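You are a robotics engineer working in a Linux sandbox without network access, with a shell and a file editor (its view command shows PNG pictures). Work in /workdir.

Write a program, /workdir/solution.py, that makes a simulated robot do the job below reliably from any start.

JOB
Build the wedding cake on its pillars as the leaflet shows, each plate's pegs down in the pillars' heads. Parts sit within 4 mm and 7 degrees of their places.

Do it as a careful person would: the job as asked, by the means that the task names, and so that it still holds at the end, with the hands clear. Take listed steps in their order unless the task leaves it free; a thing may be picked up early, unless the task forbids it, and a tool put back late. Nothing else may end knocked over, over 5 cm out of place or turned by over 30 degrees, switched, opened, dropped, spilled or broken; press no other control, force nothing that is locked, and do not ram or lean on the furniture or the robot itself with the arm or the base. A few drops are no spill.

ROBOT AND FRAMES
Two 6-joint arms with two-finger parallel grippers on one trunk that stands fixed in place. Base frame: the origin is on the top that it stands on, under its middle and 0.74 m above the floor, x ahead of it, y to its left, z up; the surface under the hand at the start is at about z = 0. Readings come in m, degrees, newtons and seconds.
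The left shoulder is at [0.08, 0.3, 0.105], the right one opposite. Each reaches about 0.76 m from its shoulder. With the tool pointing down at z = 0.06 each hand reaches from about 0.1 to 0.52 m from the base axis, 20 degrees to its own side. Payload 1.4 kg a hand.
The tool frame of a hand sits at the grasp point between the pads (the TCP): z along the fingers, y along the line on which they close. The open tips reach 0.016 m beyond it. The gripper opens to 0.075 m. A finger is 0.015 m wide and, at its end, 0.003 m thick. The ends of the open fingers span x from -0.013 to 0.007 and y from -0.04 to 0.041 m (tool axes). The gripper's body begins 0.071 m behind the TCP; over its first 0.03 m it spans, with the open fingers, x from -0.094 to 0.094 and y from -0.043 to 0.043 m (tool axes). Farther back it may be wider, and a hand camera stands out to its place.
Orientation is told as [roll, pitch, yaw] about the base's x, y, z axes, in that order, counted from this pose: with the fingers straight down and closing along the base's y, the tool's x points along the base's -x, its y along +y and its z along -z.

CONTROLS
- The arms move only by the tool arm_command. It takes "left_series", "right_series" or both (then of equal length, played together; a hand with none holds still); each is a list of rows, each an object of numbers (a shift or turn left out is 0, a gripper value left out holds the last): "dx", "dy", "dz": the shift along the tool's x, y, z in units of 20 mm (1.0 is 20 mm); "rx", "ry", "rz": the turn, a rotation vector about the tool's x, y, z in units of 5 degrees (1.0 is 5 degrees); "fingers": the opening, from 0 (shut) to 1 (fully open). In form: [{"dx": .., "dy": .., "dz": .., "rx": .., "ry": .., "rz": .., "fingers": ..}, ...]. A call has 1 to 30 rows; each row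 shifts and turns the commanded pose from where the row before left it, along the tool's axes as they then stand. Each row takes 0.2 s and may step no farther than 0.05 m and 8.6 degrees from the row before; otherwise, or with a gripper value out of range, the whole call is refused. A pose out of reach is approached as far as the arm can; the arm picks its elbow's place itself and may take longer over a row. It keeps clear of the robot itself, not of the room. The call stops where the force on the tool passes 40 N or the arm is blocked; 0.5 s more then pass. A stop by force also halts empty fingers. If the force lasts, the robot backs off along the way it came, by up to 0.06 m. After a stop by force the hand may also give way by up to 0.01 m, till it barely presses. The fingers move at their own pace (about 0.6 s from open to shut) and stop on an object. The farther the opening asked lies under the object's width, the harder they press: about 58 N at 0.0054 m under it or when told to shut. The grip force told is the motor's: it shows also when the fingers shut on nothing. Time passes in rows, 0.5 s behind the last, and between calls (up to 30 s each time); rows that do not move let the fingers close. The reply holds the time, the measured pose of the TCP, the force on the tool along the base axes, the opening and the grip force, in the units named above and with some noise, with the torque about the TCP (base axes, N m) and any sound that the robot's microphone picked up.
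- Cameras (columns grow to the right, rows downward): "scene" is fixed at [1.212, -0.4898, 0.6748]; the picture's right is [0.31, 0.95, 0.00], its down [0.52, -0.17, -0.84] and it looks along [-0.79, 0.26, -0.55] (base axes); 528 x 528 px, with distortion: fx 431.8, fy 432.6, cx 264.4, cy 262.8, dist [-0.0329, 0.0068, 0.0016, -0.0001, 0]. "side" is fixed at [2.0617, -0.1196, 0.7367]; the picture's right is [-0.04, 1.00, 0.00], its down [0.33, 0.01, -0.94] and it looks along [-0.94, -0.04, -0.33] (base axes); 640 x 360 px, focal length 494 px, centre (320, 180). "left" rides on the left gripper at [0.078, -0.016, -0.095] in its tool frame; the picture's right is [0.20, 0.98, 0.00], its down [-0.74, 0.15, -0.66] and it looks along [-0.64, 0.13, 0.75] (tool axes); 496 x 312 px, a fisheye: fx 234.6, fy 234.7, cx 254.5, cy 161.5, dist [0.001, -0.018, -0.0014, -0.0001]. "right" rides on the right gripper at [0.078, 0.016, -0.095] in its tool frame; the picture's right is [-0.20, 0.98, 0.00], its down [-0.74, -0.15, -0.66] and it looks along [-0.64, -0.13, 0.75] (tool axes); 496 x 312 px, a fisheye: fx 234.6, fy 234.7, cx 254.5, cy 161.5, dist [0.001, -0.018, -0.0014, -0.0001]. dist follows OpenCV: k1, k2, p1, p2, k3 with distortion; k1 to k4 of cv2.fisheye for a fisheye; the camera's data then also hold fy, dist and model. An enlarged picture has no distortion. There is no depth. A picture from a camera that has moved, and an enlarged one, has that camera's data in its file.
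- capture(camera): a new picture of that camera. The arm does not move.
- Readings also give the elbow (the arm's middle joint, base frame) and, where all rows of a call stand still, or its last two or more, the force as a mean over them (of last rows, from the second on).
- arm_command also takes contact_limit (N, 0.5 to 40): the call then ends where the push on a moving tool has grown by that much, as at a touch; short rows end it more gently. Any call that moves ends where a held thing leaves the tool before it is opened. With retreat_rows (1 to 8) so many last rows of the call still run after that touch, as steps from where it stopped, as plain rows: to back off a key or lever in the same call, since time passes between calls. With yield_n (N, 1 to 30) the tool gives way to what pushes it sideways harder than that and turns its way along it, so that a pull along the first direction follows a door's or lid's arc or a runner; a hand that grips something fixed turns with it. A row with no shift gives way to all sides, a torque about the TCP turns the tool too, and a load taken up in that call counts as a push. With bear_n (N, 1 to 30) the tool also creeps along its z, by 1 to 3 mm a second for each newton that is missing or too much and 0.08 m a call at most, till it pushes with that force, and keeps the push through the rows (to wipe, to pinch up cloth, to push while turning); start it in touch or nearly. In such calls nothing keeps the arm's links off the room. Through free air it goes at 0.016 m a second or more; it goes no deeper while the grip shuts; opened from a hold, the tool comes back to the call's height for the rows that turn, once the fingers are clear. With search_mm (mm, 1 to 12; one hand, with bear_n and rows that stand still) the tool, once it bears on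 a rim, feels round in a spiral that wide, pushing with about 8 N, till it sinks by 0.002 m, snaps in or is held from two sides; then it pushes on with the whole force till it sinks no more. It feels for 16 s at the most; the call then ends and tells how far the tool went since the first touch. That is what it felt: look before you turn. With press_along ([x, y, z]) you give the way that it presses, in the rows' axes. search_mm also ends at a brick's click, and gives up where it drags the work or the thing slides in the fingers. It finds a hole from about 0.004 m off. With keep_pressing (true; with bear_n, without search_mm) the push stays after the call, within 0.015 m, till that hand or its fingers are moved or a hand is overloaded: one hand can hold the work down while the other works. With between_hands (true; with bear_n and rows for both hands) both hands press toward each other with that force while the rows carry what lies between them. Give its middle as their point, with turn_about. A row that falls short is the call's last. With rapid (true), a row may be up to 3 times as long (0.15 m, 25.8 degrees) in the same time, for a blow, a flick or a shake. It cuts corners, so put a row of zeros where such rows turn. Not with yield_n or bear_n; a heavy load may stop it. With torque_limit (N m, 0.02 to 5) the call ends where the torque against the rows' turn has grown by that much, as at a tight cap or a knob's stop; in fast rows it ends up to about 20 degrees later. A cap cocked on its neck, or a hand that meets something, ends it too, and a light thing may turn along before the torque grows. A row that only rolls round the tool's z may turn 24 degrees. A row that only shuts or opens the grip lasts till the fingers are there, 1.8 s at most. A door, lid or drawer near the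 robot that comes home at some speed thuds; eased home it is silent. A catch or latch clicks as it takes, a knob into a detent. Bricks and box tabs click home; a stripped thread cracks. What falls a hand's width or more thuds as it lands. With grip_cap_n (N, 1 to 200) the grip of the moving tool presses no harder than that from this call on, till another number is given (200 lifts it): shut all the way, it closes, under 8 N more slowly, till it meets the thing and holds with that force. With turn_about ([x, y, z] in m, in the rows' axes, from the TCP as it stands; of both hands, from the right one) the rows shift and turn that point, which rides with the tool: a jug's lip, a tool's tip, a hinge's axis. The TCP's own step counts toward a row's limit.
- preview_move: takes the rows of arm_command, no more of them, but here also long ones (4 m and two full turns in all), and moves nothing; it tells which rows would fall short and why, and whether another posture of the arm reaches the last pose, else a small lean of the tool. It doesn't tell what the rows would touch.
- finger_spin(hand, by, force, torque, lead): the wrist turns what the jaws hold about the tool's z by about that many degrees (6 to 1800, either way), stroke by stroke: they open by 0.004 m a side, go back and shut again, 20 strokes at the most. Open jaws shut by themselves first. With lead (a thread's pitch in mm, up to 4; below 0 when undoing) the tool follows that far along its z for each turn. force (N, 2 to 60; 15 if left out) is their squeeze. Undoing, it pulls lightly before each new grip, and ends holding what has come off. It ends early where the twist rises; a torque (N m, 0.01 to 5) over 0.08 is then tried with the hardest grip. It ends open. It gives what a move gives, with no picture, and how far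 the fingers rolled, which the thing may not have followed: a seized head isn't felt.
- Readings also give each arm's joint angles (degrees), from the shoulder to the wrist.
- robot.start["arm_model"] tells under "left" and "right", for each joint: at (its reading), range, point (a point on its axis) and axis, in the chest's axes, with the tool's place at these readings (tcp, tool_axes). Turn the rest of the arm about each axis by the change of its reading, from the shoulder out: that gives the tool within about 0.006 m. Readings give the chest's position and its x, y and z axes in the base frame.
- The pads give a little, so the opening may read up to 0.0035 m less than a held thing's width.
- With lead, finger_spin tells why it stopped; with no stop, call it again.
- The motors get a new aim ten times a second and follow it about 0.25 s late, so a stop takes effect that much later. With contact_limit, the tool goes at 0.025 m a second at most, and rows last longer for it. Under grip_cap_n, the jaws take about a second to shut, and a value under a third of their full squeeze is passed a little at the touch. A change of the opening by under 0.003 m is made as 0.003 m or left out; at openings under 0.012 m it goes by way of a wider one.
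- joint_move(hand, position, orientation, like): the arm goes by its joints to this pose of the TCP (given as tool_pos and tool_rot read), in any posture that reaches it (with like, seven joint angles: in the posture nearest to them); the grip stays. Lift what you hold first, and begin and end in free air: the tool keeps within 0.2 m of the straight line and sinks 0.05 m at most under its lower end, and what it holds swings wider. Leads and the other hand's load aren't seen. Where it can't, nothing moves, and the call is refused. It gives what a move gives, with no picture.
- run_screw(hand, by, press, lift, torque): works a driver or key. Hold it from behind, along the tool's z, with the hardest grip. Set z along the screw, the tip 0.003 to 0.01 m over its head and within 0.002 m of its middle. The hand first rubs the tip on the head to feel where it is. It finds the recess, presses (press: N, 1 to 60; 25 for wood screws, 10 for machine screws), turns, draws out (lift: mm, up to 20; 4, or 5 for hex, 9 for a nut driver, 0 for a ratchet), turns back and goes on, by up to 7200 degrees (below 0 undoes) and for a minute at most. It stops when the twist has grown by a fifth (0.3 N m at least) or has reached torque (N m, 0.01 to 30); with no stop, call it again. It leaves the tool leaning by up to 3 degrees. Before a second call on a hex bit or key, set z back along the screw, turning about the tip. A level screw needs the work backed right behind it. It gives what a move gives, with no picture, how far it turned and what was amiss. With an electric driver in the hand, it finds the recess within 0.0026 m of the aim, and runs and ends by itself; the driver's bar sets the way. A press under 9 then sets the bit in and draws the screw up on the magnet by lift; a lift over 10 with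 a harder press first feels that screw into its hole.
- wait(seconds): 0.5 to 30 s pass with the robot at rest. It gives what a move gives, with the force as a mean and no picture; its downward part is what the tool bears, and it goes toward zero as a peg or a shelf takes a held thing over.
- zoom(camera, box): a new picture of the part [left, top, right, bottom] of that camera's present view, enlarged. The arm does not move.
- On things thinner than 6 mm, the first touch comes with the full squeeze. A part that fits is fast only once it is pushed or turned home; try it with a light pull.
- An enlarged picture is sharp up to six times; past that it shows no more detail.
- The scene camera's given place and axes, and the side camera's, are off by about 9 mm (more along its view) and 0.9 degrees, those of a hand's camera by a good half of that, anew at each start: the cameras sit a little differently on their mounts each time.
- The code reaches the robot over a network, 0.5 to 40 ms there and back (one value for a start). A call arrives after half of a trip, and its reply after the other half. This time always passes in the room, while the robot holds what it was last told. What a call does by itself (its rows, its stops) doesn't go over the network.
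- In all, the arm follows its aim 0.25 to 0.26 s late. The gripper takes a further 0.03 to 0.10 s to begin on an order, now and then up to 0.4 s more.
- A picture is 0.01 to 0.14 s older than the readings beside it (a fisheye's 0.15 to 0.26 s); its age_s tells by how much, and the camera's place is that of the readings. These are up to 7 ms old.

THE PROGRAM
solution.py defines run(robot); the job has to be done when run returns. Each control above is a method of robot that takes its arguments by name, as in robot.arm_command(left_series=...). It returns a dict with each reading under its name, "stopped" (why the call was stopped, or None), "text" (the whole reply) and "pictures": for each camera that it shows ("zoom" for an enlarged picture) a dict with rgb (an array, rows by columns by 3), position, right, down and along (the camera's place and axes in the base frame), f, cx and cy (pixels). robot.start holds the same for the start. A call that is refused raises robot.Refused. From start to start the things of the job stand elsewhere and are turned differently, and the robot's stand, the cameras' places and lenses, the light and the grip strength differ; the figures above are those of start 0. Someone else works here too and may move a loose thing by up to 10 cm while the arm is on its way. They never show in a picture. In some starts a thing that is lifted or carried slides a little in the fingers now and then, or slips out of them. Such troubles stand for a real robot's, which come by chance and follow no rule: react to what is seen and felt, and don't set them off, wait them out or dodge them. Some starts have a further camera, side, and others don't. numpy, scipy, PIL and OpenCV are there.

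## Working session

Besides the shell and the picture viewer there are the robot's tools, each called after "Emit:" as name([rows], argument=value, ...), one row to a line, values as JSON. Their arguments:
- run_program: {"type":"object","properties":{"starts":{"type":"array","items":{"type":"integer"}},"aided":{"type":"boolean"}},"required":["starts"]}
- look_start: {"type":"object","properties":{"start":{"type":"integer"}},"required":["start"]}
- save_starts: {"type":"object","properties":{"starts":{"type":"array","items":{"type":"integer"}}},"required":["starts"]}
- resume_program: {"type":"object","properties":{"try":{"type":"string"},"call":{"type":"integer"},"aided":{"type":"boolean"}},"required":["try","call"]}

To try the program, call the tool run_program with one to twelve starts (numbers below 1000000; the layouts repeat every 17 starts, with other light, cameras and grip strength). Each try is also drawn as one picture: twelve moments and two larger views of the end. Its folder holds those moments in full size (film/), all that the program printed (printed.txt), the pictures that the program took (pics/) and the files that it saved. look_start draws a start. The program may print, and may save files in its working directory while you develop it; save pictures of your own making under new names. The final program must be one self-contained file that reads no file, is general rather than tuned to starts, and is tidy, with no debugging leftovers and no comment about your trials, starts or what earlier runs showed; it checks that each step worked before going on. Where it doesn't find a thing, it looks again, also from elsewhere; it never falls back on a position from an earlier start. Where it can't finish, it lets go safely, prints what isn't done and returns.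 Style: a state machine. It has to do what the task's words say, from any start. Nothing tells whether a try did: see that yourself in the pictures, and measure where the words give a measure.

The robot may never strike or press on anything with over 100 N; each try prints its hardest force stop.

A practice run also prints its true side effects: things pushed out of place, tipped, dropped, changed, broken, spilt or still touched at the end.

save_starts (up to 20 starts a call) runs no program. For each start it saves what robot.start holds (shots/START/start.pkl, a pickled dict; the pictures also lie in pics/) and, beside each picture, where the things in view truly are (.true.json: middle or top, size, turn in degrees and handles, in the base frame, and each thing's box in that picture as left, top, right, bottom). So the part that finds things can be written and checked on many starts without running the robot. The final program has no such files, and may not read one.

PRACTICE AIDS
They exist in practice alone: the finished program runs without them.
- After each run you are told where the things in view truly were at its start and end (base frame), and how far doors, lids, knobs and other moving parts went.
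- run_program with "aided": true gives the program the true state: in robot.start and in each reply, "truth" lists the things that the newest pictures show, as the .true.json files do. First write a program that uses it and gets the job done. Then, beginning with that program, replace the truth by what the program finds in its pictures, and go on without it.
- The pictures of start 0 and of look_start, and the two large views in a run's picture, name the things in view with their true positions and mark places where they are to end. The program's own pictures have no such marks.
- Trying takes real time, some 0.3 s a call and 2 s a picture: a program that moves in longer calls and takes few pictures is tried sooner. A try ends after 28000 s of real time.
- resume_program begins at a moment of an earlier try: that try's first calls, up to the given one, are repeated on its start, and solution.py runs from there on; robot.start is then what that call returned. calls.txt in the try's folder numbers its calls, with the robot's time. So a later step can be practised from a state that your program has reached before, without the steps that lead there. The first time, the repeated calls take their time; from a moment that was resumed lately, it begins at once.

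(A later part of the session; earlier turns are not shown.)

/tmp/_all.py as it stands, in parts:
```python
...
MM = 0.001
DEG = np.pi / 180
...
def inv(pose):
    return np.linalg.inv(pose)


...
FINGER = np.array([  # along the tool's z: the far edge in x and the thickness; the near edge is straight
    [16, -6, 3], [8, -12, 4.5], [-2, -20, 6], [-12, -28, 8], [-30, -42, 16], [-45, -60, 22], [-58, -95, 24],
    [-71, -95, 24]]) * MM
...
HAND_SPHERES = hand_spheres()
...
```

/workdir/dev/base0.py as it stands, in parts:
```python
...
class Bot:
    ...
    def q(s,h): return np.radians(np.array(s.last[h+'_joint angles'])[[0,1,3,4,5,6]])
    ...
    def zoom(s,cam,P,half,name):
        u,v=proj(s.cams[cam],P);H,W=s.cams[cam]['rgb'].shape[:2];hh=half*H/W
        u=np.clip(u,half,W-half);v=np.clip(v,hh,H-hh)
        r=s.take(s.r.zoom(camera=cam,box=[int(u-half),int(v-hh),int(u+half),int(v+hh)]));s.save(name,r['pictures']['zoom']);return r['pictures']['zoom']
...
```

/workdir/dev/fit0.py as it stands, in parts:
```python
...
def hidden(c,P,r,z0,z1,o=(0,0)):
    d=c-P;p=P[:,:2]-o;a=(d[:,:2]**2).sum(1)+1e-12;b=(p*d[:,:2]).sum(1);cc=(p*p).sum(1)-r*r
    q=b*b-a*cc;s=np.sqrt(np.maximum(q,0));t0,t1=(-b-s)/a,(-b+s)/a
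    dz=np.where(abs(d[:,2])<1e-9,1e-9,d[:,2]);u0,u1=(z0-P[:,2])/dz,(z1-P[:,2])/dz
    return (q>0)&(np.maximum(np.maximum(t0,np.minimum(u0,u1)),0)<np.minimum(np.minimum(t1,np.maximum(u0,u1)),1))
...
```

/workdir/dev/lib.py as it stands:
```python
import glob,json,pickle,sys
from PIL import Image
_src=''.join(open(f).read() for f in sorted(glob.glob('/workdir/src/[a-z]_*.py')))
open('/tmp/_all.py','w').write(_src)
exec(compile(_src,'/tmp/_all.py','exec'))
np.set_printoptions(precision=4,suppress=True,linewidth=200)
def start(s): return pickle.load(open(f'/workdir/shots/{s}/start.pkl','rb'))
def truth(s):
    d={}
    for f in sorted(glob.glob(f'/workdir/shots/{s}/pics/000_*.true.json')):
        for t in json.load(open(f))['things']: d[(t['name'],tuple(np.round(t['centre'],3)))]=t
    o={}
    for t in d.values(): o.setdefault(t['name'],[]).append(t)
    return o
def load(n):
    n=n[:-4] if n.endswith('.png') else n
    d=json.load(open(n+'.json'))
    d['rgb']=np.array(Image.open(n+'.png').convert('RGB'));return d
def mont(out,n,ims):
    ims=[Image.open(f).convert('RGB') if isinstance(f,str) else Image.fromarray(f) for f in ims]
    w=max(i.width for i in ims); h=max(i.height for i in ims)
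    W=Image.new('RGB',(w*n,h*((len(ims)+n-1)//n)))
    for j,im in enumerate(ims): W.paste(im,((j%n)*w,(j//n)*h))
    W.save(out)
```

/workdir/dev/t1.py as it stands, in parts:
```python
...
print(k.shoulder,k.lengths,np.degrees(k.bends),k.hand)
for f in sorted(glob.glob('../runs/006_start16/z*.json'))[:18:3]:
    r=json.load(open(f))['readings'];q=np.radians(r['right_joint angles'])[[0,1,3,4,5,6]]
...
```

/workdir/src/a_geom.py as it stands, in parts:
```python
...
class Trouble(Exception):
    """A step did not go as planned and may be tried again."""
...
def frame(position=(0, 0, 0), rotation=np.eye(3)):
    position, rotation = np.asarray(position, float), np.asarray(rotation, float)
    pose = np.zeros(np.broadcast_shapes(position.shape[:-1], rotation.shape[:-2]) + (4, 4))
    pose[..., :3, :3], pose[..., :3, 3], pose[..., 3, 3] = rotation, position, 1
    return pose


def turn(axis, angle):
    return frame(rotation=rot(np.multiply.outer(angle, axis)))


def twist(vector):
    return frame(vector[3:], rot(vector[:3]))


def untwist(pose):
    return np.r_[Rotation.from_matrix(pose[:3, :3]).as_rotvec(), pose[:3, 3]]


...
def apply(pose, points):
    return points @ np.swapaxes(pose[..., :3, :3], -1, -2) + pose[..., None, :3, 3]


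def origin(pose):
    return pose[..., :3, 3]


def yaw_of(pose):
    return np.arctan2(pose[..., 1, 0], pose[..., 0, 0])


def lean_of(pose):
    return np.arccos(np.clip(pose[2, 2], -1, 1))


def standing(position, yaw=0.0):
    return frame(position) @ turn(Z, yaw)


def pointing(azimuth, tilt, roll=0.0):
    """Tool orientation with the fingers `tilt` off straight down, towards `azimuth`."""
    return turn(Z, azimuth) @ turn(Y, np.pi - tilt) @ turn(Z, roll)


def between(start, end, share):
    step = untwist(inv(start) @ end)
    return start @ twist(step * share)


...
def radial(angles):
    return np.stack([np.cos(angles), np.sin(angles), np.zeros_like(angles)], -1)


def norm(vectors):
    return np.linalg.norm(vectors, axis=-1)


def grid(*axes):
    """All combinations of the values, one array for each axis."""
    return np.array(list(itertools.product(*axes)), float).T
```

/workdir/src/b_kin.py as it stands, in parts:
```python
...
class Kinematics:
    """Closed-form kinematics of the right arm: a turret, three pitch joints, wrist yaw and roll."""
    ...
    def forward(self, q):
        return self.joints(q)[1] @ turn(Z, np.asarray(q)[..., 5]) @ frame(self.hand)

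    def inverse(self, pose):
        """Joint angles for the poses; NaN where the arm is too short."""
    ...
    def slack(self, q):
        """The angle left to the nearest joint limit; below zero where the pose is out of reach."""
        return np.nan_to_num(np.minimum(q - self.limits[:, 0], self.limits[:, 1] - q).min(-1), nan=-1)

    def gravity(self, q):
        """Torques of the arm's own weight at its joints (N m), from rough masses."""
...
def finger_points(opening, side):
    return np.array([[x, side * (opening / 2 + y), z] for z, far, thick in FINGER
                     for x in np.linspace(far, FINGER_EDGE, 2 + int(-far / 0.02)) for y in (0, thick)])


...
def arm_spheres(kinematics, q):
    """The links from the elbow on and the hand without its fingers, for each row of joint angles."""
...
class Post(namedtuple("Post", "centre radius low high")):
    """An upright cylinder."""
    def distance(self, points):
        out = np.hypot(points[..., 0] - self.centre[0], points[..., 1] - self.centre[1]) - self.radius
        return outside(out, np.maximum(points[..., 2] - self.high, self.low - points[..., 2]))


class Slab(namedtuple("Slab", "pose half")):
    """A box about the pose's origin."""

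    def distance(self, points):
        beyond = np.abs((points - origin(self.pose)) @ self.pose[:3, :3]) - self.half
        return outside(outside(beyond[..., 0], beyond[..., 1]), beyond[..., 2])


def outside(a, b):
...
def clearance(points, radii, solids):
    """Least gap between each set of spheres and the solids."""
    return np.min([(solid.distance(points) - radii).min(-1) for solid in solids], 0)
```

View /tmp/m1.png

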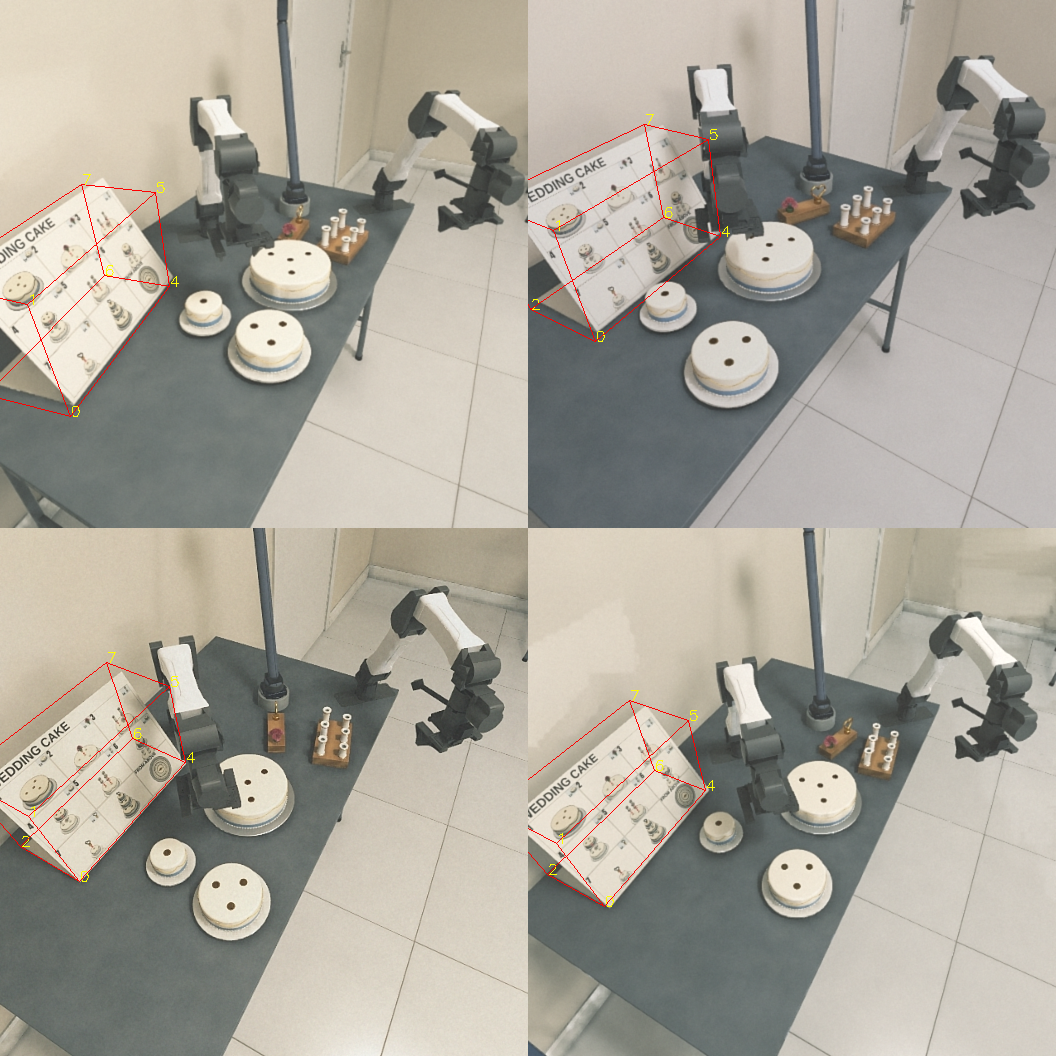

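```bash
cd /workdir/dev; cat > t2.py <<'EOF'
from lib import *
TI={'bottom':(.122,0,.010,.104,.072),'middle':(.086,.011,.017,.072,.067),'top':(.058,.011,.017,.044,.062)}
def solids(tr):
    o={}
    for n,(Rp,z0,z1,R,H) in TI.items():
        c=tr[n+' cake tier'][0]['centre'];o[n]=[Post(c,Rp,0,z1),Post(c,R-.003,0,H)]
    c=tr['bottom cake tier'][0];T=standing(c['centre'],np.radians(c['yaw']))
    o['pil']=[Post(p,.012,0,.128) for p in apply(T,.055*radial(np.radians([90,210,330])))]
    t=tr['leaflet'][0];T=standing(t['centre'],np.radians(t['yaw']))
    o['leaf']=[Slab(T@turn(X,np.arctan2(.265,.193)),np.array([.21,.164,.003]))]
    o['blocks']=[Slab(standing(t['centre'],np.radians(t['yaw'])),np.array(t['size'])/2+[0,0,.05]) for n in('pillar block','trimmings block') for t in tr.get(n,[])]
    return o
def rim(n,b,roll,tilt,w=.02):
    # tier frame with tool heading +x
    R=pointing(0*b,tilt,roll);rin=TI[n][3]+.001
    out=[]
    for Ri,bi,ro in zip(R,b,roll):
        up=np.sign(Ri[2,1]);tip=apply(Ri,np.array([[-.006,up*.004,.016],[.007,up*.004,.016]]))
        c=tip[np.argmax(tip@radial(bi))] if abs(bi)>.05 else tip.mean(0)
        p=-rin*radial(bi)-c;p[2]=.018-c[2]
        out.append(frame(p)@Ri)
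    return np.array(out)
for n in range(17):
    s=start(n);k=Kinematics(s['arm_model']['right'],np.array(s['chest position']));tr=truth(n);S=solids(tr)
    for name in ('middle','top'):
        c=np.array(tr[name+' cake tier'][0]['centre'])*[1,1,0]
        line=f'{n:2d} {name:6s}'
        for tilt in (65,55):
          for ro in (90,-90):
            a,b=np.radians(grid(np.arange(-90,91,5),np.arange(-45,46,15)))
            G=rim(name,np.radians(np.arange(-45,46,15)),np.radians([ro]*7),np.radians([tilt]*7))
            T=standing(c,a)@np.tile(G,(37,1,1));q=k.inverse(T);ok=k.slack(q)>3*DEG
            if not ok.any(): line+=' | none';continue
            P,r=arm_spheres(k,q[ok]);F=apply(T[ok],np.r_[finger_points(.02,1),finger_points(.02,-1)])
            others=sum([v for kk,v in S.items() if kk!=name and not(name=='top' and kk=='middle')],[])
            if name=='top':
                cb=tr['bottom cake tier'][0]['centre'];others+=[Post(cb,.086,.128,.134),Post(cb,.07,.128,.184),Post(cb,.046,.128,.224)]
            cl=np.minimum(np.minimum(clearance(P,r,others+S[name]),clearance(F,0,others)),1)
            i=cl.argmax();rad=np.abs(b[ok])<16*DEG
            line+=f' | t{tilt} r{ro:3d} best {cl[i]*1e3:4.0f} a{np.degrees(a[ok][i]):4.0f} b{np.degrees(b[ok][i]):4.0f} rad {cl[rad].max()*1e3 if rad.any() else -99:4.0f}'
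        print(line)
print('table gap',[( (P[0,:,2]-r).min().round(4), F[0,:,2].min().round(4))])
EOF
python3 t2.py
```

```text
 0 middle | t65 r 90 best   -2 a  55 b  15 rad   -2 | t65 r-90 best   -9 a  10 b  30 rad  -12 | t55 r 90 best   15 a  60 b  15 rad   15 | t55 r-90 best  -10 a  10 b  30 rad  -11
 0 top    | t65 r 90 best   17 a   5 b -45 rad    9 | t65 r-90 best   12 a  10 b -45 rad    5 | t55 r 90 best   25 a  10 b -45 rad   18 | t55 r-90 best   23 a  15 b -45 rad   20
 1 middle | t65 r 90 best    6 a  55 b  45 rad   -2 | t65 r-90 best    2 a -50 b -45 rad  -12 | t55 r 90 best   18 a  50 b  45 rad   15 | t55 r-90 best   10 a -25 b -45 rad   -3
 1 top    | t65 r 90 best    2 a -10 b   0 rad    2 | t65 r-90 best   18 a -10 b  30 rad   11 | t55 r 90 best    9 a -40 b  45 rad    7 | t55 r-90 best   18 a -20 b  45 rad   15
 2 middle | t65 r 90 best    4 a  35 b  45 rad   -2 | t65 r-90 best   -5 a -50 b -45 rad  -14 | t55 r 90 best   21 a  40 b  45 rad   15 | t55 r-90 best    4 a -25 b -45 rad   -8
 2 top    | t65 r 90 best   11 a -50 b  45 rad    1 | t65 r-90 best    5 a -35 b  30 rad    3 | t55 r 90 best   22 a -45 b  30 rad   16 | t55 r-90 best   17 a -35 b  30 rad   15
 3 middle | t65 r 90 best   -2 a  55 b  30 rad   -2 | t65 r-90 best   -1 a -50 b -45 rad  -14 | t55 r 90 best   16 a  40 b  45 rad   15 | t55 r-90 best    4 a -50 b -45 rad  -12
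 3 top    | t65 r 90 best   -7 a -35 b  45 rad  -11 | t65 r-90 best    2 a -25 b  45 rad    2 | t55 r 90 best    5 a -35 b -30 rad    4 | t55 r-90 best   -3 a -15 b  30 rad   -3
 4 middle | t65 r 90 best   -0 a -30 b  15 rad   -0 | t65 r-90 best   -2 a -50 b -45 rad  -12 | t55 r 90 best   21 a -15 b -45 rad   16 | t55 r-90 best   16 a -40 b -45 rad    5
 4 top    | t65 r 90 best   -3 a -50 b  45 rad   -7 | t65 r-90 best   -6 a -20 b  30 rad  -10 | t55 r 90 best   23 a  55 b  45 rad   11 | t55 r-90 best    3 a -10 b -45 rad   -4
 5 middle | t65 r 90 best    4 a  30 b  45 rad    1 | t65 r-90 best   24 a -45 b -45 rad    6 | t55 r 90 best   26 a   0 b -45 rad   16 | t55 r-90 best   30 a -45 b -45 rad   11
 5 top    | t65 r 90 best   -3 a -50 b  45 rad  -11 | t65 r-90 best   -2 a -15 b  15 rad   -2 | t55 r 90 best    7 a -45 b   0 rad    7 | t55 r-90 best   -2 a -10 b  45 rad   -4
 6 middle | t65 r 90 best    2 a  45 b  45 rad   -2 | t65 r-90 best   14 a -45 b -45 rad   -6 | t55 r 90 best   18 a  25 b  45 rad   15 | t55 r-90 best   23 a -35 b -45 rad   10
 6 top    | t65 r 90 best   -3 a  -5 b -30 rad   -7 | t65 r-90 best   -3 a -10 b  30 rad   -5 | t55 r 90 best    5 a -35 b -45 rad    5 | t55 r-90 best   -1 a   0 b -45 rad   -9
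 7 middle | t65 r 90 best   -1 a -20 b  30 rad   -2 | t65 r-90 best   15 a -50 b -45 rad  -12 | t55 r 90 best   15 a  45 b  45 rad   15 | t55 r-90 best   20 a -50 b -45 rad    1
 7 top    | t65 r 90 best    5 a  10 b -45 rad   -0 | t65 r-90 best    6 a  15 b -45 rad   -2 | t55 r 90 best   29 a  55 b  45 rad   13 | t55 r-90 best   22 a  15 b -45 rad   11
 8 middle | t65 r 90 best   23 a  30 b  45 rad    8 | t65 r-90 best   19 a -45 b -45 rad    3 | t55 r 90 best   42 a  35 b  45 rad   27 | t55 r-90 best   28 a -30 b -45 rad   12
 8 top    | t65 r 90 best   12 a  -5 b -45 rad    7 | t65 r-90 best   10 a   0 b -45 rad    4 | t55 r 90 best   25 a -45 b  45 rad   17 | t55 r-90 best   22 a   0 b -45 rad   19
 9 middle | t65 r 90 best    4 a  35 b  45 rad   -2 | t65 r-90 best  -12 a  30 b   0 rad  -12 | t55 r 90 best   21 a  40 b  45 rad   15 | t55 r-90 best  -11 a  25 b  45 rad  -12
 9 top    | t65 r 90 best    9 a -45 b  15 rad    9 | t65 r-90 best   18 a -45 b  45 rad   12 | t55 r 90 best   18 a  60 b  45 rad   13 | t55 r-90 best   17 a -90 b -45 rad   16
10 middle | t65 r 90 best    5 a -10 b -45 rad   -1 | t65 r-90 best   13 a -45 b -45 rad   -8 | t55 r 90 best   26 a -10 b -45 rad   20 | t55 r-90 best   26 a -35 b -45 rad   11
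10 top    | t65 r 90 best    2 a -50 b  45 rad   -1 | t65 r-90 best    1 a -30 b  45 rad   -1 | t55 r 90 best   11 a -40 b -45 rad    8 | t55 r-90 best    8 a -85 b -45 rad    0
11 middle | t65 r 90 best   -5 a  55 b  30 rad  -12 | t65 r-90 best    5 a   0 b  45 rad    2 | t55 r 90 best    7 a -20 b  45 rad    5 | t55 r-90 best    8 a  -5 b  45 rad   -3
11 top    | t65 r 90 best   35 a -50 b  45 rad   21 | t65 r-90 best   21 a -35 b  30 rad   19 | t55 r 90 best   41 a -45 b  30 rad   36 | t55 r-90 best   36 a -40 b  45 rad   31
12 middle | t65 r 90 best   47 a  60 b  45 rad   20 | t65 r-90 best    9 a  15 b  45 rad    7 | t55 r 90 best   55 a  40 b  45 rad   38 | t55 r-90 best   31 a  20 b  45 rad   26
12 top    | t65 r 90 best   -2 a   0 b -30 rad   -9 | t65 r-90 best   20 a -45 b  45 rad   18 | t55 r 90 best   24 a -15 b -45 rad    0 | t55 r-90 best   31 a -40 b  15 rad   31
13 middle | t65 r 90 best    3 a  60 b  45 rad   -2 | t65 r-90 best  -12 a  15 b  15 rad  -12 | t55 r 90 best   20 a  60 b  45 rad   15 | t55 r-90 best  -11 a  30 b -15 rad  -11
13 top    | t65 r 90 best   41 a   5 b -45 rad   23 | t65 r-90 best   18 a -25 b  45 rad   10 | t55 r 90 best   49 a  10 b -45 rad   42 | t55 r-90 best   44 a  15 b -45 rad   39
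14 middle | t65 r 90 best    7 a -30 b  45 rad   -2 | t65 r-90 best   -1 a -50 b -45 rad  -12 | t55 r 90 best   22 a -30 b  30 rad   16 | t55 r-90 best   10 a -30 b -45 rad    0
14 top    | t65 r 90 best   24 a -45 b  30 rad   18 | t65 r-90 best   21 a  -5 b -45 rad   16 | t55 r 90 best   35 a  -5 b -45 rad   33 | t55 r-90 best   33 a   0 b -45 rad   28
15 middle | t65 r 90 best    5 a  35 b  45 rad    0 | t65 r-90 best    1 a -50 b -45 rad  -11 | t55 r 90 best   26 a  35 b  45 rad   16 | t55 r-90 best    9 a -20 b -45 rad   -2
15 top    | t65 r 90 best   -2 a -40 b  45 rad   -6 | t65 r-90 best   -2 a -10 b  30 rad   -4 | t55 r 90 best    7 a -50 b  30 rad    6 | t55 r-90 best   -1 a  -5 b -45 rad   -4
16 middle | t65 r 90 best   23 a  55 b  45 rad    2 | t65 r-90 best   -9 a -45 b -45 rad  -13 | t55 r 90 best   25 a  50 b  45 rad   16 | t55 r-90 best    5 a -35 b -45 rad  -10
16 top    | t65 r 90 best   15 a   0 b -45 rad   -3 | t65 r-90 best   17 a -30 b  30 rad   13 | t55 r 90 best   30 a  -5 b -45 rad   25 | t55 r-90 best   30 a   0 b -45 rad   25
table gap [(np.float64(0.0294), np.float64(0.0041))]
```

```bash
cd /workdir/src; cat > c_shapes.py <<'EOF'

# ---------------------------------------------------------------- shapes

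ANY = np.zeros(3)                    # the colour change across an edge, going outwards
LIGHTER = np.ones(3) / 3
WARMER = np.array([1.0, 0.0, -1.0])
BLUER = np.array([0.0, 0.0, 1.0])

Edges = namedtuple("Edges", "points tangents normals colours")


class Outline:
    """Collects samples of the edges that a shape shows to an eye, in the shape's own frame."""

    def __init__(self, eye):
        self.eye, self.rows = eye, []

    def add(self, points, tangents, normals, colour, keep=True):
        row = np.stack(np.broadcast_arrays(points, tangents, normals, colour), 1)
        self.rows.append(row[np.broadcast_to(keep, len(row))])

    def facing(self, points, normals):
        return ((self.eye - points) * normals).sum(-1) / norm(self.eye - points)

    def circle(self, centre, radius, count, colour, on_wall=False):
        """A colour border on a level face, or one that runs round an upright wall."""
        out = radial(np.arange(count) * 2 * np.pi / count)
        points = centre + radius * out
        face, across = (out, Z) if on_wall else (Z, out)
        self.add(points, np.cross(Z, out), across, colour, self.facing(points, face) > 0.12)

    def rim(self, centre, radius, fillet, side, count, colour=ANY):
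        """The silhouette of a cylinder's rounded upper (side 1) or lower (side -1) rim."""
        out = radial(np.arange(count) * 2 * np.pi / count)
        core = centre + (radius - fillet) * out - side * fillet * Z
        ahead, up = ((self.eye - core) * out).sum(1), side * (self.eye - core)[:, 2]
        slope = np.arctan2(up, ahead) - np.sign(up) * np.arccos(np.minimum(fillet / np.hypot(ahead, up), 1))
        normals = out * np.cos(slope)[:, None] + side * Z * np.sin(slope)[:, None]
        self.add(core + fillet * normals, np.cross(Z, out), normals, colour, (slope >= 0) & (slope <= np.pi / 2))

    def flanks(self, foot, radius, height, count, colour=ANY):
        """The two silhouette lines of an upright cylinder."""
        away = (self.eye - foot)[:2]
        if norm(away) > 1.1 * radius:
            for side in (-1, 1):
                out = radial(np.arctan2(away[1], away[0]) + side * np.arccos(radius / norm(away)))
                self.line(foot + radius * out, foot + radius * out + height * Z, out, count, colour)

    def line(self, start, end, normal, count, colour=ANY):
        share = (np.arange(count)[:, None] + 0.5) / count
        self.add(start + share * (end - start), (end - start) / norm(end - start), normal, colour)

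    def edges(self, solids=()):
        rows = np.concatenate(self.rows)
        for solid in solids:
            rows = rows[~solid.hides(rows[:, 0], self.eye)]
        return Edges(*rows.swapaxes(0, 1))


SOCKET_BORE, SOCKET_RING = 5.6 * MM, 8.7 * MM
THIRDS = radial(np.radians([90, 210, 330]))


class Tier(namedtuple("Tier", "name radius height ribbon plate under deck sockets pegs")):
    """A cake on its plate. The frame's origin is at table level, below the middle."""

    def body(self):
        return [Post(0 * Z, self.radius, self.deck, self.height), Post(0 * Z, self.plate, self.under, self.deck)]

    def outline(self, eye):
        """The edges that look the same however the tier is turned."""
        sketch = Outline(eye)
        count = int(1500 * self.radius) + 40
        sketch.circle(self.ribbon * Z, self.radius + 0.3 * MM, count, WARMER, on_wall=True)
        sketch.rim(self.height * Z, self.radius, 5 * MM, 1, count)
        sketch.flanks((self.ribbon + 2 * MM) * Z, self.radius, self.height - self.ribbon - 7 * MM, 8)
        sketch.rim(self.deck * Z, self.plate, 1 * MM, 1, count)
        sketch.rim(self.under * Z, self.plate, 1 * MM, -1, count)
        return sketch.edges([Post(0 * Z, self.radius - 2 * MM, self.deck, self.height - 2 * MM),
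                             Post(0 * Z, self.radius + 4 * MM, self.deck, self.deck + 5 * MM)])

    def marks(self, eye):
        """The edges that tell how the tier is turned."""
        sketch = Outline(eye)
        for socket in self.sockets:
            sketch.circle(socket, SOCKET_BORE, 20, LIGHTER)
            sketch.circle(socket, SOCKET_RING, 20, BLUER)
        return sketch.edges()

    def edges(self, eye):
        return joined(self.outline(eye), self.marks(eye))


def joined(*edges):
    return Edges(*map(np.concatenate, zip(*edges)))


BOTTOM = Tier("bottom tier", 100 * MM, 72 * MM, 28.4 * MM, 122 * MM, 0.0, 10 * MM,
              np.r_[55 * THIRDS + 72 * Z, [72 * Z]] * MM, np.zeros((0, 3)))
MIDDLE = Tier("middle tier", 68 * MM, 67 * MM, 33.4 * MM, 86 * MM, 11 * MM, 17 * MM,
              (34 * THIRDS + 67 * Z) * MM, 55 * MM * THIRDS)
TOP = Tier("top tier", 40 * MM, 62 * MM, 33.6 * MM, 58 * MM, 11 * MM, 17 * MM,
           np.array([62 * MM * Z]), 34 * MM * THIRDS)

EOF
python3 - <<'EOF'
import re
s=open('/workdir/src/b_kin.py').read()
s=s.replace('''self.low - points[..., 2]))

''','''self.low - points[..., 2]))

    def hides(self, points, eye):
        ray, start = eye - points, (points - self.centre)[:, :2]
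        a, b = (ray[:, :2] ** 2).sum(1) + 1e-12, (start * ray[:, :2]).sum(1)
        root = np.sqrt(np.maximum(b * b - a * ((start ** 2).sum(1) - self.radius ** 2), 0))
        levels = np.sort((np.array([[self.low], [self.high]]) - points[:, 2]) / (ray[:, 2] + 1e-12), 0)
        enters = np.maximum(np.maximum((-b - root) / a, levels[0]), 0)
        return enters < np.minimum(np.minimum((-b + root) / a, levels[1]), 1)

''',1)
open('/workdir/src/b_kin.py','w').write(s)
EOF
cat > d_vision.py <<'EOF'

# ---------------------------------------------------------------- finding shapes in pictures

class View:
    """An enlarged picture, its camera's pose, and what stands between the camera and the things."""

    def __init__(self, picture, pose):
        self.image = picture["rgb"].astype(np.float32)
        self.focal = picture["f"]
        self.centre = np.array([picture["cx"], picture["cy"]]) - 0.5
        self.pose = pose
        self.covered = np.zeros(self.image.shape[:2], np.uint8)
        self.solids = []

    def local(self, points):
        return (points - origin(self.pose)) @ self.pose[:3, :3]

    def project(self, points):
        local = self.local(points)
        return self.centre + self.focal * local[..., :2] / np.maximum(local[..., 2:], 1 * MM)

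    def pixel_size(self, point):
        return self.local(point)[2] / self.focal

    def cover(self, points):
        """Marks the convex hull of the points as hidden."""
        corners = np.clip(self.project(points), -5000, 5000).astype(np.int32)
        cv2.fillConvexPoly(self.covered, cv2.convexHull(corners), 1)

    def inside(self, pixels):
        return ((pixels > 3) & (pixels < np.array(self.covered.shape[::-1]) - 4)).all(-1)

    def samples(self, shape, pose, clip=True):
        """The shape's visible edge samples, with their pixels and their unit normals in the picture."""
        edges = shape(origin(inv(pose) @ self.pose))
        points = apply(pose, edges.points)
        pixels = self.project(points)
        along, across = (self.project(points + 1e-4 * v @ pose[:3, :3].T) - pixels for v in edges[1:3])
        normals = along[:, ::-1] * [1, -1]
        normals *= np.sign((normals * across).sum(1, keepdims=True)) / (norm(normals)[:, None] + 1e-12)
        keep = self.local(points)[:, 2] > 20 * MM
        if clip:
            keep &= self.inside(pixels)
            keep[keep] = self.covered[tuple(pixels[keep].astype(int).T[::-1])] == 0
        for solid in self.solids:
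            keep &= ~solid.hides(points, origin(self.pose))
        return edges.points[keep], edges.colours[keep], pixels[keep], normals[keep]

    def nearest_edges(self, pixels, normals, colours, reach):
        """Searches along each normal; gives the offset of the best edge and its contrast."""
        steps = np.arange(-reach - 3, reach + 3.01, 0.5)
        lines = pixels[:, None] + steps[:, None] * normals[:, None]
        aside = (normals[:, ::-1] * [1, -1])[:, None]
        profile = sum(cv2.remap(self.image, (lines + k * aside).astype(np.float32), None, cv2.INTER_LINEAR,
                                borderMode=cv2.BORDER_REPLICATE) for k in (-1, 0, 1)) / 3
        slope = contrast(2 * gaussian_filter1d(profile, 1.6, axis=1, order=1), colours[:, None])[:, 5:-5]
        left, mid, right, steps = slope[:, :-2], slope[:, 1:-1], slope[:, 2:], steps[6:-6]
        merit = np.where((mid >= left) & (mid > right), mid * np.exp(-0.8 * (steps / reach) ** 2), -1)
        best = np.arange(len(merit)), merit.argmax(1)
        bend = np.minimum(left[best] - 2 * mid[best] + right[best], -1e-6)
        return steps[best[1]] + np.clip(0.25 * (left[best] - right[best]) / bend, -0.5, 0.5), merit[best]


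def contrast(gradient, colours):
    return np.where(colours.any(-1), (gradient * colours).sum(-1), norm(gradient) / 1.7)


def sweep(view, shape, pose, moves, blur):
    """Scores the shape at each of the poses `pose @ move`, in a picture blurred by `blur` metres."""
    sigma = max(blur / view.pixel_size(origin(pose)), 0.8)
    smooth = cv2.GaussianBlur(view.image, (0, 0), sigma)
    slopes = [cv2.Sobel(smooth, -1, *order) * (sigma / 8) * (1 - view.covered[..., None]) for order in ((1, 0), (0, 1))]
    points, colours, pixels, normals = view.samples(shape, pose, clip=False)
    if not len(points):
        return np.zeros(len(moves))
    tangents = np.cross(points - origin(inv(pose) @ view.pose), np.c_[normals, 0 * normals[:, 0]] @ (inv(pose) @ view.pose)[:3, :3].T)
    scores = []
    for part in np.array_split(pose @ moves, len(moves) // 1000 + 1):
        where = view.project(apply(part, points))
        along = view.project(apply(part, points + 1e-3 * tangents)) - where
        across = (along[..., ::-1] * [1, -1] / (norm(along)[..., None] + 1e-12)).astype(np.float32)
        across *= np.sign((across[:1] * normals).sum(-1, keepdims=True))
        gx, gy = (cv2.remap(s, where.astype(np.float32), None, cv2.INTER_LINEAR) for s in slopes)
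        value = contrast(gx * across[..., :1] + gy * across[..., 1:], colours)
        value -= 0.5 * norm(gx * across[..., 1:] - gy * across[..., :1]) / 1.7
        scores.append(np.tanh(value / 6).mean(1))
    return np.concatenate(scores)


Fit = namedtuple("Fit", "pose information support count")


def fit(views, shape, pose, spread, prior=None, reaches=(16, 10, 6, 4, 3, 2)):
    """Draws the shape onto the edges in the views. `spread` tells how far each of the six freedoms of
    its frame may stray from the prior pose; `support` is the share of its edges that were found."""
    prior = pose if prior is None else prior
    stiffness = np.diag(np.asarray(spread, float) ** -2)
    for reach in reaches:
        slopes, offsets, count = [np.zeros((0, 6))], [np.zeros(0)], 0
        for view in views:
            points, colours, pixels, normals = view.samples(shape, pose)
            count += len(points)
            if len(points):
                offset, strength = view.nearest_edges(pixels, normals, colours, reach)
                local = view.local(apply(pose, points))
                push = np.c_[normals, -(normals * local[:, :2]).sum(1) / local[:, 2]] * view.focal / local[:, 2:]
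                push = push @ (inv(pose) @ view.pose)[:3, :3].T
                slopes.append(np.c_[np.cross(points, push), push][strength > 2])
                offsets.append(offset[strength > 2])
        slope, offset, step = np.concatenate(slopes), np.concatenate(offsets), np.zeros(6)
        strayed = untwist(inv(prior) @ pose)
        for scale in np.geomspace(reach / 2, reach / 5, 5):
            weight = 1 / (1 + ((offset - slope @ step) / scale) ** 2) / (reach / 2) ** 2
            information = slope.T @ (weight[:, None] * slope)
            step = np.linalg.solve(information + stiffness, slope.T @ (weight * offset) - stiffness @ strayed)
        pose = pose @ twist(step)
    return Fit(pose, information, (np.abs(offset - slope @ step) < 0.8).sum() / max(count, 1), count)

EOF
```

```text
(no output)
```

```bash
cd /workdir/src; python3 - <<'EOF'
s=open('d_vision.py').read()
a=s.index('    def samples(');b=s.index('    def nearest_edges')
s=s[:a]+'''    def trace(self, edges, pose):
        """Where the edge samples fall in the picture, and their unit normals there."""
        pixels, along, across = (self.project(apply(pose, edges.points + 1e-4 * step))
                                 for step in (0, edges.tangents, edges.normals))
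        normals = (along - pixels)[..., ::-1] * [1, -1]
        side = np.sign((normals * (across - pixels)).sum(-1))
        return pixels, normals * (side / (norm(normals) + 1e-12))[..., None]

    def visible(self, shape, pose):
        """The shape's edge samples that lie in the picture with nothing in front of them."""
        edges = shape(origin(inv(pose) @ self.pose))
        points = apply(pose, edges.points)
        pixels = self.project(points)
        keep = self.inside(pixels) & (self.local(points)[:, 2] > 20 * MM)
        keep[keep] = self.covered[tuple(pixels[keep].astype(int).T[::-1])] == 0
        for solid in self.solids:
            keep &= ~solid.hides(points, origin(self.pose))
        return Edges(*(part[keep] for part in edges))

'''+s[b:]
a=s.index('def sweep(');b=s.index('Fit = ')
s=s[:a]+'''def sweep(view, shape, pose, moves, blur):
    """Scores the shape at each of the poses `pose @ move`, in a picture blurred by `blur` metres."""
    sigma = max(blur / view.pixel_size(origin(pose)), 0.8)
    smooth = cv2.GaussianBlur(view.image, (0, 0), sigma)
    slopes = [cv2.Sobel(smooth, -1, *order) * (sigma / 8) * (1 - view.covered[..., None])
              for order in ((1, 0), (0, 1))]
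    edges = shape(origin(inv(pose) @ view.pose))
    scores = []
    for poses in np.array_split(pose @ moves, len(moves) // 500 + 1):
        pixels, normals = (part.astype(np.float32) for part in view.trace(edges, poses))
        gx, gy = (cv2.remap(slope, pixels, None, cv2.INTER_LINEAR) for slope in slopes)
        nx, ny = normals[..., :1], normals[..., 1:]
        value = contrast(gx * nx + gy * ny, edges.colours) - contrast(gx * ny - gy * nx, ANY)
        scores.append(np.tanh(value / 6).mean(1))
    return np.concatenate(scores)


'''+s[b:]
s=s.replace('''            points, colours, pixels, normals = view.samples(shape, pose)
            count += len(points)
            if len(points):
                offset, strength = view.nearest_edges(pixels, normals, colours, reach)
''','''            edges = view.visible(shape, pose)
            points = edges.points
            count += len(points)
            if len(points):
                pixels, normals = view.trace(edges, pose)
                offset, strength = view.nearest_edges(pixels, normals, edges.colours, reach)
''')
open('d_vision.py','w').write(s)
EOF
cat > e_arm.py <<'EOF'

# ---------------------------------------------------------------- calibration

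Sighting = namedtuple("Sighting", "name camera joints seen weight")


class Calibration:
    """The errors of the readings: of both cameras' places, the arm's foot and its joints."""

    SCENE, MOUNT, FOOT, OFFSET, SAG = (slice(6 * i, 6 * i + 6) for i in range(5))
    SPREAD = np.r_[[0.015] * 3, [0.012] * 3, [0.008] * 3, [0.004] * 3, 0.01, 0.01, 1e-6, 1e-6, 1e-6, 0.004,
                   [0.04] * 6, 1e-6, 0.001, 0.001, 0.005, 0.007, 1e-6]

    def __init__(self, kinematics):
        self.kinematics = kinematics
        self.errors = np.zeros(30)
        self.sightings = []
        self.fingers = None

    def tool(self, q, errors=None):
        """The true pose of the tool at these joint readings."""
        errors = self.errors if errors is None else errors
        bent = q + errors[self.OFFSET] + errors[self.SAG] * self.kinematics.gravity(q)
        foot = frame(self.kinematics.foot)
        return foot @ twist(errors[self.FOOT]) @ inv(foot) @ self.kinematics.forward(bent)

    def reading_for(self, pose):
        """The pose that the readings show when the tool truly has this pose."""
        guess = pose
        for _ in range(4):
            q = self.kinematics.inverse(guess)
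            if np.isnan(q).any():
                raise Trouble("a pose is out of reach")
            guess = pose @ inv(self.tool(q)) @ guess
        return guess

    def camera(self, stated, q, errors=None):
        """The true pose of a camera: the scene camera if `q` is None, or else the hand's."""
        errors = self.errors if errors is None else errors
        if q is None:
            return stated @ twist(errors[self.SCENE])
        return self.tool(q, errors) @ inv(self.kinematics.forward(q)) @ stated @ twist(errors[self.MOUNT])

    def add(self, name, view, found):
        """Notes a thing that stands on the table as it was seen in a view."""
        floor = np.diag([0.1 * DEG] * 3 + [0.5 * MM] * 3) ** 2
        covariance = np.linalg.inv(found.information + np.eye(6)) + floor
        weight = np.linalg.cholesky(np.linalg.inv(covariance)).T
        self.sightings.append(Sighting(name, view.stated, view.joints, inv(view.pose) @ found.pose, weight))

    def solve(self):
        """Finds the errors that explain the sightings; gives the things' poses and the worst misfit."""
        names = sorted({s.name for s in self.sightings})
        seen = {s.name: self.camera(s.camera, s.joints) @ s.seen for s in self.sightings}
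        start = np.array([[*origin(seen[name])[:2], yaw_of(seen[name])] for name in names]).ravel()

        def poses(values):
            return {name: standing([x, y, 0], yaw) for name, (x, y, yaw) in zip(names, values[30:].reshape(-1, 3))}

        def misfits(values):
            errors, things = values[:30], poses(values)
            parts = [s.weight @ untwist(inv(self.camera(s.camera, s.joints, errors) @ s.seen) @ things[s.name])
                     for s in self.sightings]
            if self.fingers:
                stated, seen_tool = self.fingers
                parts.append(origin(stated @ twist(errors[self.MOUNT]) @ seen_tool) / (0.2 * MM))
            return np.concatenate(parts + [errors / self.SPREAD])

        result = least_squares(misfits, np.r_[self.errors, start], loss="soft_l1", f_scale=2, ftol=1e-3,
                               x_scale=np.r_[self.SPREAD, [0.01] * len(start)])
        self.errors = result.x[:30]
        return poses(result.x), np.abs(result.fun[:-30]).max()


# ---------------------------------------------------------------- moving the arm

FULL_OPENING = 75 * MM


class Arm:
    """Moves the right arm. Poses given to it are true ones; it keeps track of the commanded pose."""

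    def __init__(self, robot):
        self.robot, self.reply = robot, robot.start
        self.kinematics = Kinematics(robot.start["arm_model"]["right"], np.array(robot.start["chest position"]))
        self.calibration = Calibration(self.kinematics)
        self.command = self.reading

    @property
    def reading(self):
        angles = Rotation.from_euler("xyz", self.reply["right_tool_rot"], degrees=True)
        return frame(self.reply["right_tool_pos"], angles.as_matrix()) @ turn(Y, np.pi)

    @property
    def joints(self):
        return self.kinematics.inverse(self.reading)

    @property
    def pose(self):
        return self.calibration.tool(self.joints)

    @property
    def opening(self):
        return self.reply["right_grip_width"]

    def play(self, commands, opening=None, **options):
        """Runs through commanded poses, one row each; tells why it stopped early, if it did."""
        for first in range(0, len(commands), 30):
            rows = []
            for pose in commands[first:first + 30]:
                step = untwist(inv(self.command) @ pose)
                values = np.r_[step[:3] / (5 * DEG), step[3:] / (20 * MM)]
                rows.append(dict(zip(("rx", "ry", "rz", "dx", "dy", "dz"), map(float, values))))
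                self.command = pose
            if opening is not None:
                rows[0]["fingers"] = float(opening / FULL_OPENING)
            self.reply = self.robot.arm_command(right_series=rows, **options)
            if self.reply["stopped"] or "out of reach" in self.reply["text"]:
                self.command = self.reading
                return self.reply["stopped"] or "out of reach"
        return None

    def rest(self, rows=1, opening=None, **options):
        return self.play([self.command] * rows, opening, **options)

    def line(self, command, pace):
        """Rows along the straight way to a commanded pose, at most `pace` metres each."""
        step = untwist(inv(self.command) @ command)
        count = int(max(norm(step[3:]) / pace, norm(step[:3]) / min(5 * pace, 7 * DEG))) + 1
        return [between(self.command, command, (i + 1) / count) for i in range(count)]

    def move(self, pose, pace=20 * MM, **options):
        return self.play(self.line(self.calibration.reading_for(pose), pace), **options)

    def swing(self, pose, pace=30 * MM, **options):
        """Goes to a pose with all joints turning evenly."""
        start, end = self.kinematics.inverse(np.array([self.command, self.calibration.reading_for(pose)]))
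        path = self.kinematics.forward(np.linspace(start, end, 41))
        steps = np.array([untwist(inv(a) @ b) for a, b in zip(path, path[1:])])
        count = int(40 * max(norm(steps[:, 3:]).max() / pace, norm(steps[:, :3]).max() / min(5 * pace, 7 * DEG))) + 1
        return self.play(list(self.kinematics.forward(np.linspace(start, end, count + 1)[1:])), **options)

EOF
cat > f_eyes.py <<'EOF'

# ---------------------------------------------------------------- taking pictures

def stated_pose(picture):
    axes = Rotation.from_matrix(np.array([picture["right"], picture["down"], picture["along"]]).T)
    return frame(picture["position"], axes.as_matrix())


class Eyes:
    """Takes enlarged pictures with the scene camera and the right hand's camera."""

    def __init__(self, robot, arm):
        self.robot, self.arm = robot, arm
        self.lenses = robot.start["pictures"]
        self.mount = inv(arm.reading) @ stated_pose(self.lenses["right"])

    def pose(self, camera):
        if camera == "scene":
            return self.arm.calibration.camera(stated_pose(self.lenses["scene"]), None)
        return self.arm.calibration.camera(self.arm.reading @ self.mount, self.arm.joints)

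    def box(self, camera, centre, radius):
        """The part of the camera's whole picture that shows a ball of this radius."""
        lens = self.lenses[camera]
        middle = origin(inv(self.pose(camera)) @ frame(centre))
        sideways = np.linalg.svd(middle[None])[2][1:]
        rays = middle + radius * radial(np.arange(12) * np.pi / 6)[:, :2] @ sideways
        angles = np.arctan2(norm(rays[:, :2]), rays[:, 2])
        spans = angles if lens.get("model") == "fisheye" else np.tan(np.minimum(angles, 1.4))
        pixels = [lens["cx"], lens["cy"]] + lens["f"] * rays[:, :2] * (spans / norm(rays[:, :2]))[:, None]
        size = np.array(lens["rgb"].shape[1::-1])
        low = np.clip(pixels.min(0), 0, size - 24)
        return [int(v) for v in (*low, *np.clip(pixels.max(0), low + 24, size))]

    def look(self, camera, centre, radius):
        picture = self.robot.zoom(camera=camera, box=self.box(camera, centre, radius))["pictures"]["zoom"]
        stated, joints = stated_pose(picture), None if camera == "scene" else self.arm.joints
        view = View(picture, self.arm.calibration.camera(stated, joints))
        view.stated, view.joints = stated, joints
        self.cover_hand(view)
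        return view

    def cover_hand(self, view):
        tool, pad = self.arm.pose, 1.0 * MM * np.r_[np.eye(3), -np.eye(3)]
        for side in (-1, 1):
            finger = finger_points(self.arm.opening, side)
            for near, far in zip(FINGER[:-1, 0], FINGER[1:, 0]):
                piece = finger[(finger[:, 2] <= near) & (finger[:, 2] >= far)]
                view.cover(apply(tool, (piece[:, None] + pad).reshape(-1, 3)))
        view.cover(apply(tool, HAND_SPHERES[HAND_SPHERES[:, 3] == 0, :3]))

EOF
cat > /workdir/dev/devhooks.py <<'EOF'

# ---- dev hooks
import json as _json, pickle as _pickle, time as _time
from PIL import Image as _Image
np.set_printoptions(precision=4,suppress=True,linewidth=200)
_LOG=open('log.txt','w')
def log(*a): print(*a,file=_LOG); _LOG.flush()
def save(name,view,arm=None,truth=None):
    _Image.fromarray(view.image.astype(np.uint8)).save(name+'.png')
    d=dict(f=view.focal,cx=view.centre[0]+.5,cy=view.centre[1]+.5,pose=view.pose.tolist(),stated=view.stated.tolist(),joints=None if view.joints is None else view.joints.tolist(),truth=truth)
    if arm: d.update(tool=arm.pose.tolist(),reading=arm.reading.tolist(),opening=arm.opening,errors=arm.calibration.errors.tolist())
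    _json.dump(d,open(name+'.json','w'))
def overlay(view,items,scale=1):
    im=cv2.resize(view.image.astype(np.uint8),None,fx=scale,fy=scale,interpolation=cv2.INTER_CUBIC)
    for shape,pose in items:
        e=view.visible(shape,pose)
        if len(e.points):
            for u in view.trace(e,pose)[0]: cv2.circle(im,(int(((u[0]+.5)*scale-.5)*16),int(((u[1]+.5)*scale-.5)*16)),12,(255,0,0),-1,cv2.LINE_AA,4)
    return im
def fmt(T): return f'{np.round(origin(T)*1e3,1)} yaw {np.degrees(yaw_of(T)):.1f} lean {np.degrees(lean_of(T)):.2f}'
def diff(A,B):
    return f'{np.round((origin(A)-origin(B))*1e3,1)} {np.round(np.degrees(Rotation.from_matrix(A[:3,:3]@B[:3,:3].T).as_rotvec()),2)}'
def show(arm,tag=''):
    r=arm.reply; log(tag,'t',r['time'],'p',np.round(origin(arm.pose)*1e3,1),'read-cmd',diff(arm.reading,arm.command),'F',r['right_force'],'T',r['right_torque'],'w',r['right_grip_width'],r['right_finger_force'],r['stopped'] or '')
EOF
cat >> /workdir/dev/lib.py <<'EOF'
import os
_d=os.getcwd();os.chdir('/tmp');exec(open('/workdir/dev/devhooks.py').read());os.chdir(_d)
def lview(n):
    d=load(n);v=View(d,np.array(d['pose']) if 'pose' in d else stated_pose(d));v.d=d;return v
EOF
cd ../dev; cat > t3.py <<'EOF'
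from lib import *
import time
tr=truth(16);ims=[]
for f in ['s_bottom','s_middle','s_top','z03','z08','z20']:
    v=lview('../runs/006_start16/'+f);tier={'s_middle':MIDDLE,'s_top':TOP}.get(f,BOTTOM)
    t=tr[tier.name.replace(' ',' cake ')][0];T=standing(np.array(t['centre'])*[1,1,0],np.radians(t['yaw']))
    t0=time.time()
    x,y=grid(*[np.arange(-.04,.041,.002)]*2);moves=frame(np.c_[x,y,0*x])
    s=sweep(v,tier.outline,T,moves,.002);T1=T@moves[s.argmax()];t1=time.time()
    F=fit([v],tier.edges,T1,[.1,.1,.1,.02,.02,.02])
    print(f,s.max().round(2),np.median(s).round(2),diff(T1,T),diff(F.pose,T),F.support.round(2),F.count,round(t1-t0,2),round(time.time()-t1,2),np.sqrt(np.diag(np.linalg.inv(F.information+np.eye(6))))*1e3)
    ims.append(overlay(v,[(tier.edges,F.pose)]))
mont('/tmp/m1.png',3,ims)
EOF
python3 t3.py
```

```text
s_bottom 0.95 0.14 [-1.1 -9.9  0. ] [0. 0. 0.] [  7.3 -11.6   6.6] [0.33 0.29 0.59] 0.89 484 0.21 0.03 [1.1989 1.2597 1.994  0.4115 0.2822 0.3569]
s_middle 0.99 0.16 [  4. -11.   0.] [0. 0. 0.] [10.6 -9.8  5.8] [0.35 0.11 0.92] 0.97 368 0.16 0.03 [1.4481 1.4554 2.0574 0.2518 0.2462 0.3172]
s_top 0.94 0.05 [  1.4 -12.7   0. ] [0. 0. 0.] [ 10.5 -12.2   5.7] [ 0.33  0.13 -0.  ] 0.97 225 0.12 0.02 [   2.5772    2.2329 1000.        0.4601    0.6405    0.5913]
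z03 0.71 0.1 [4.  7.2 0. ] [0. 0. 0.] [ 3.4  6.6 -1.3] [ 0.65 -0.06  0.45] 0.87 442 0.18 0.03 [1.2513 1.2144 1.9739 0.074  0.0879 0.0946]
z08 0.66 0.05 [ 3.9 10.   0. ] [0. 0. 0.] [3.8 9.  1.9] [ 1.19 -0.73  0.54] 0.92 460 0.19 0.03 [1.0709 1.056  1.8044 0.0634 0.0888 0.0767]
z20 0.47 0.09 [6.9 4.5 0. ] [0. 0. 0.] [3.9 4.  3.7] [ 0.23 -0.56  0.86] 0.89 371 0.2 0.04 [1.2419 1.3286 1.965  0.1181 0.1033 0.0987]
```

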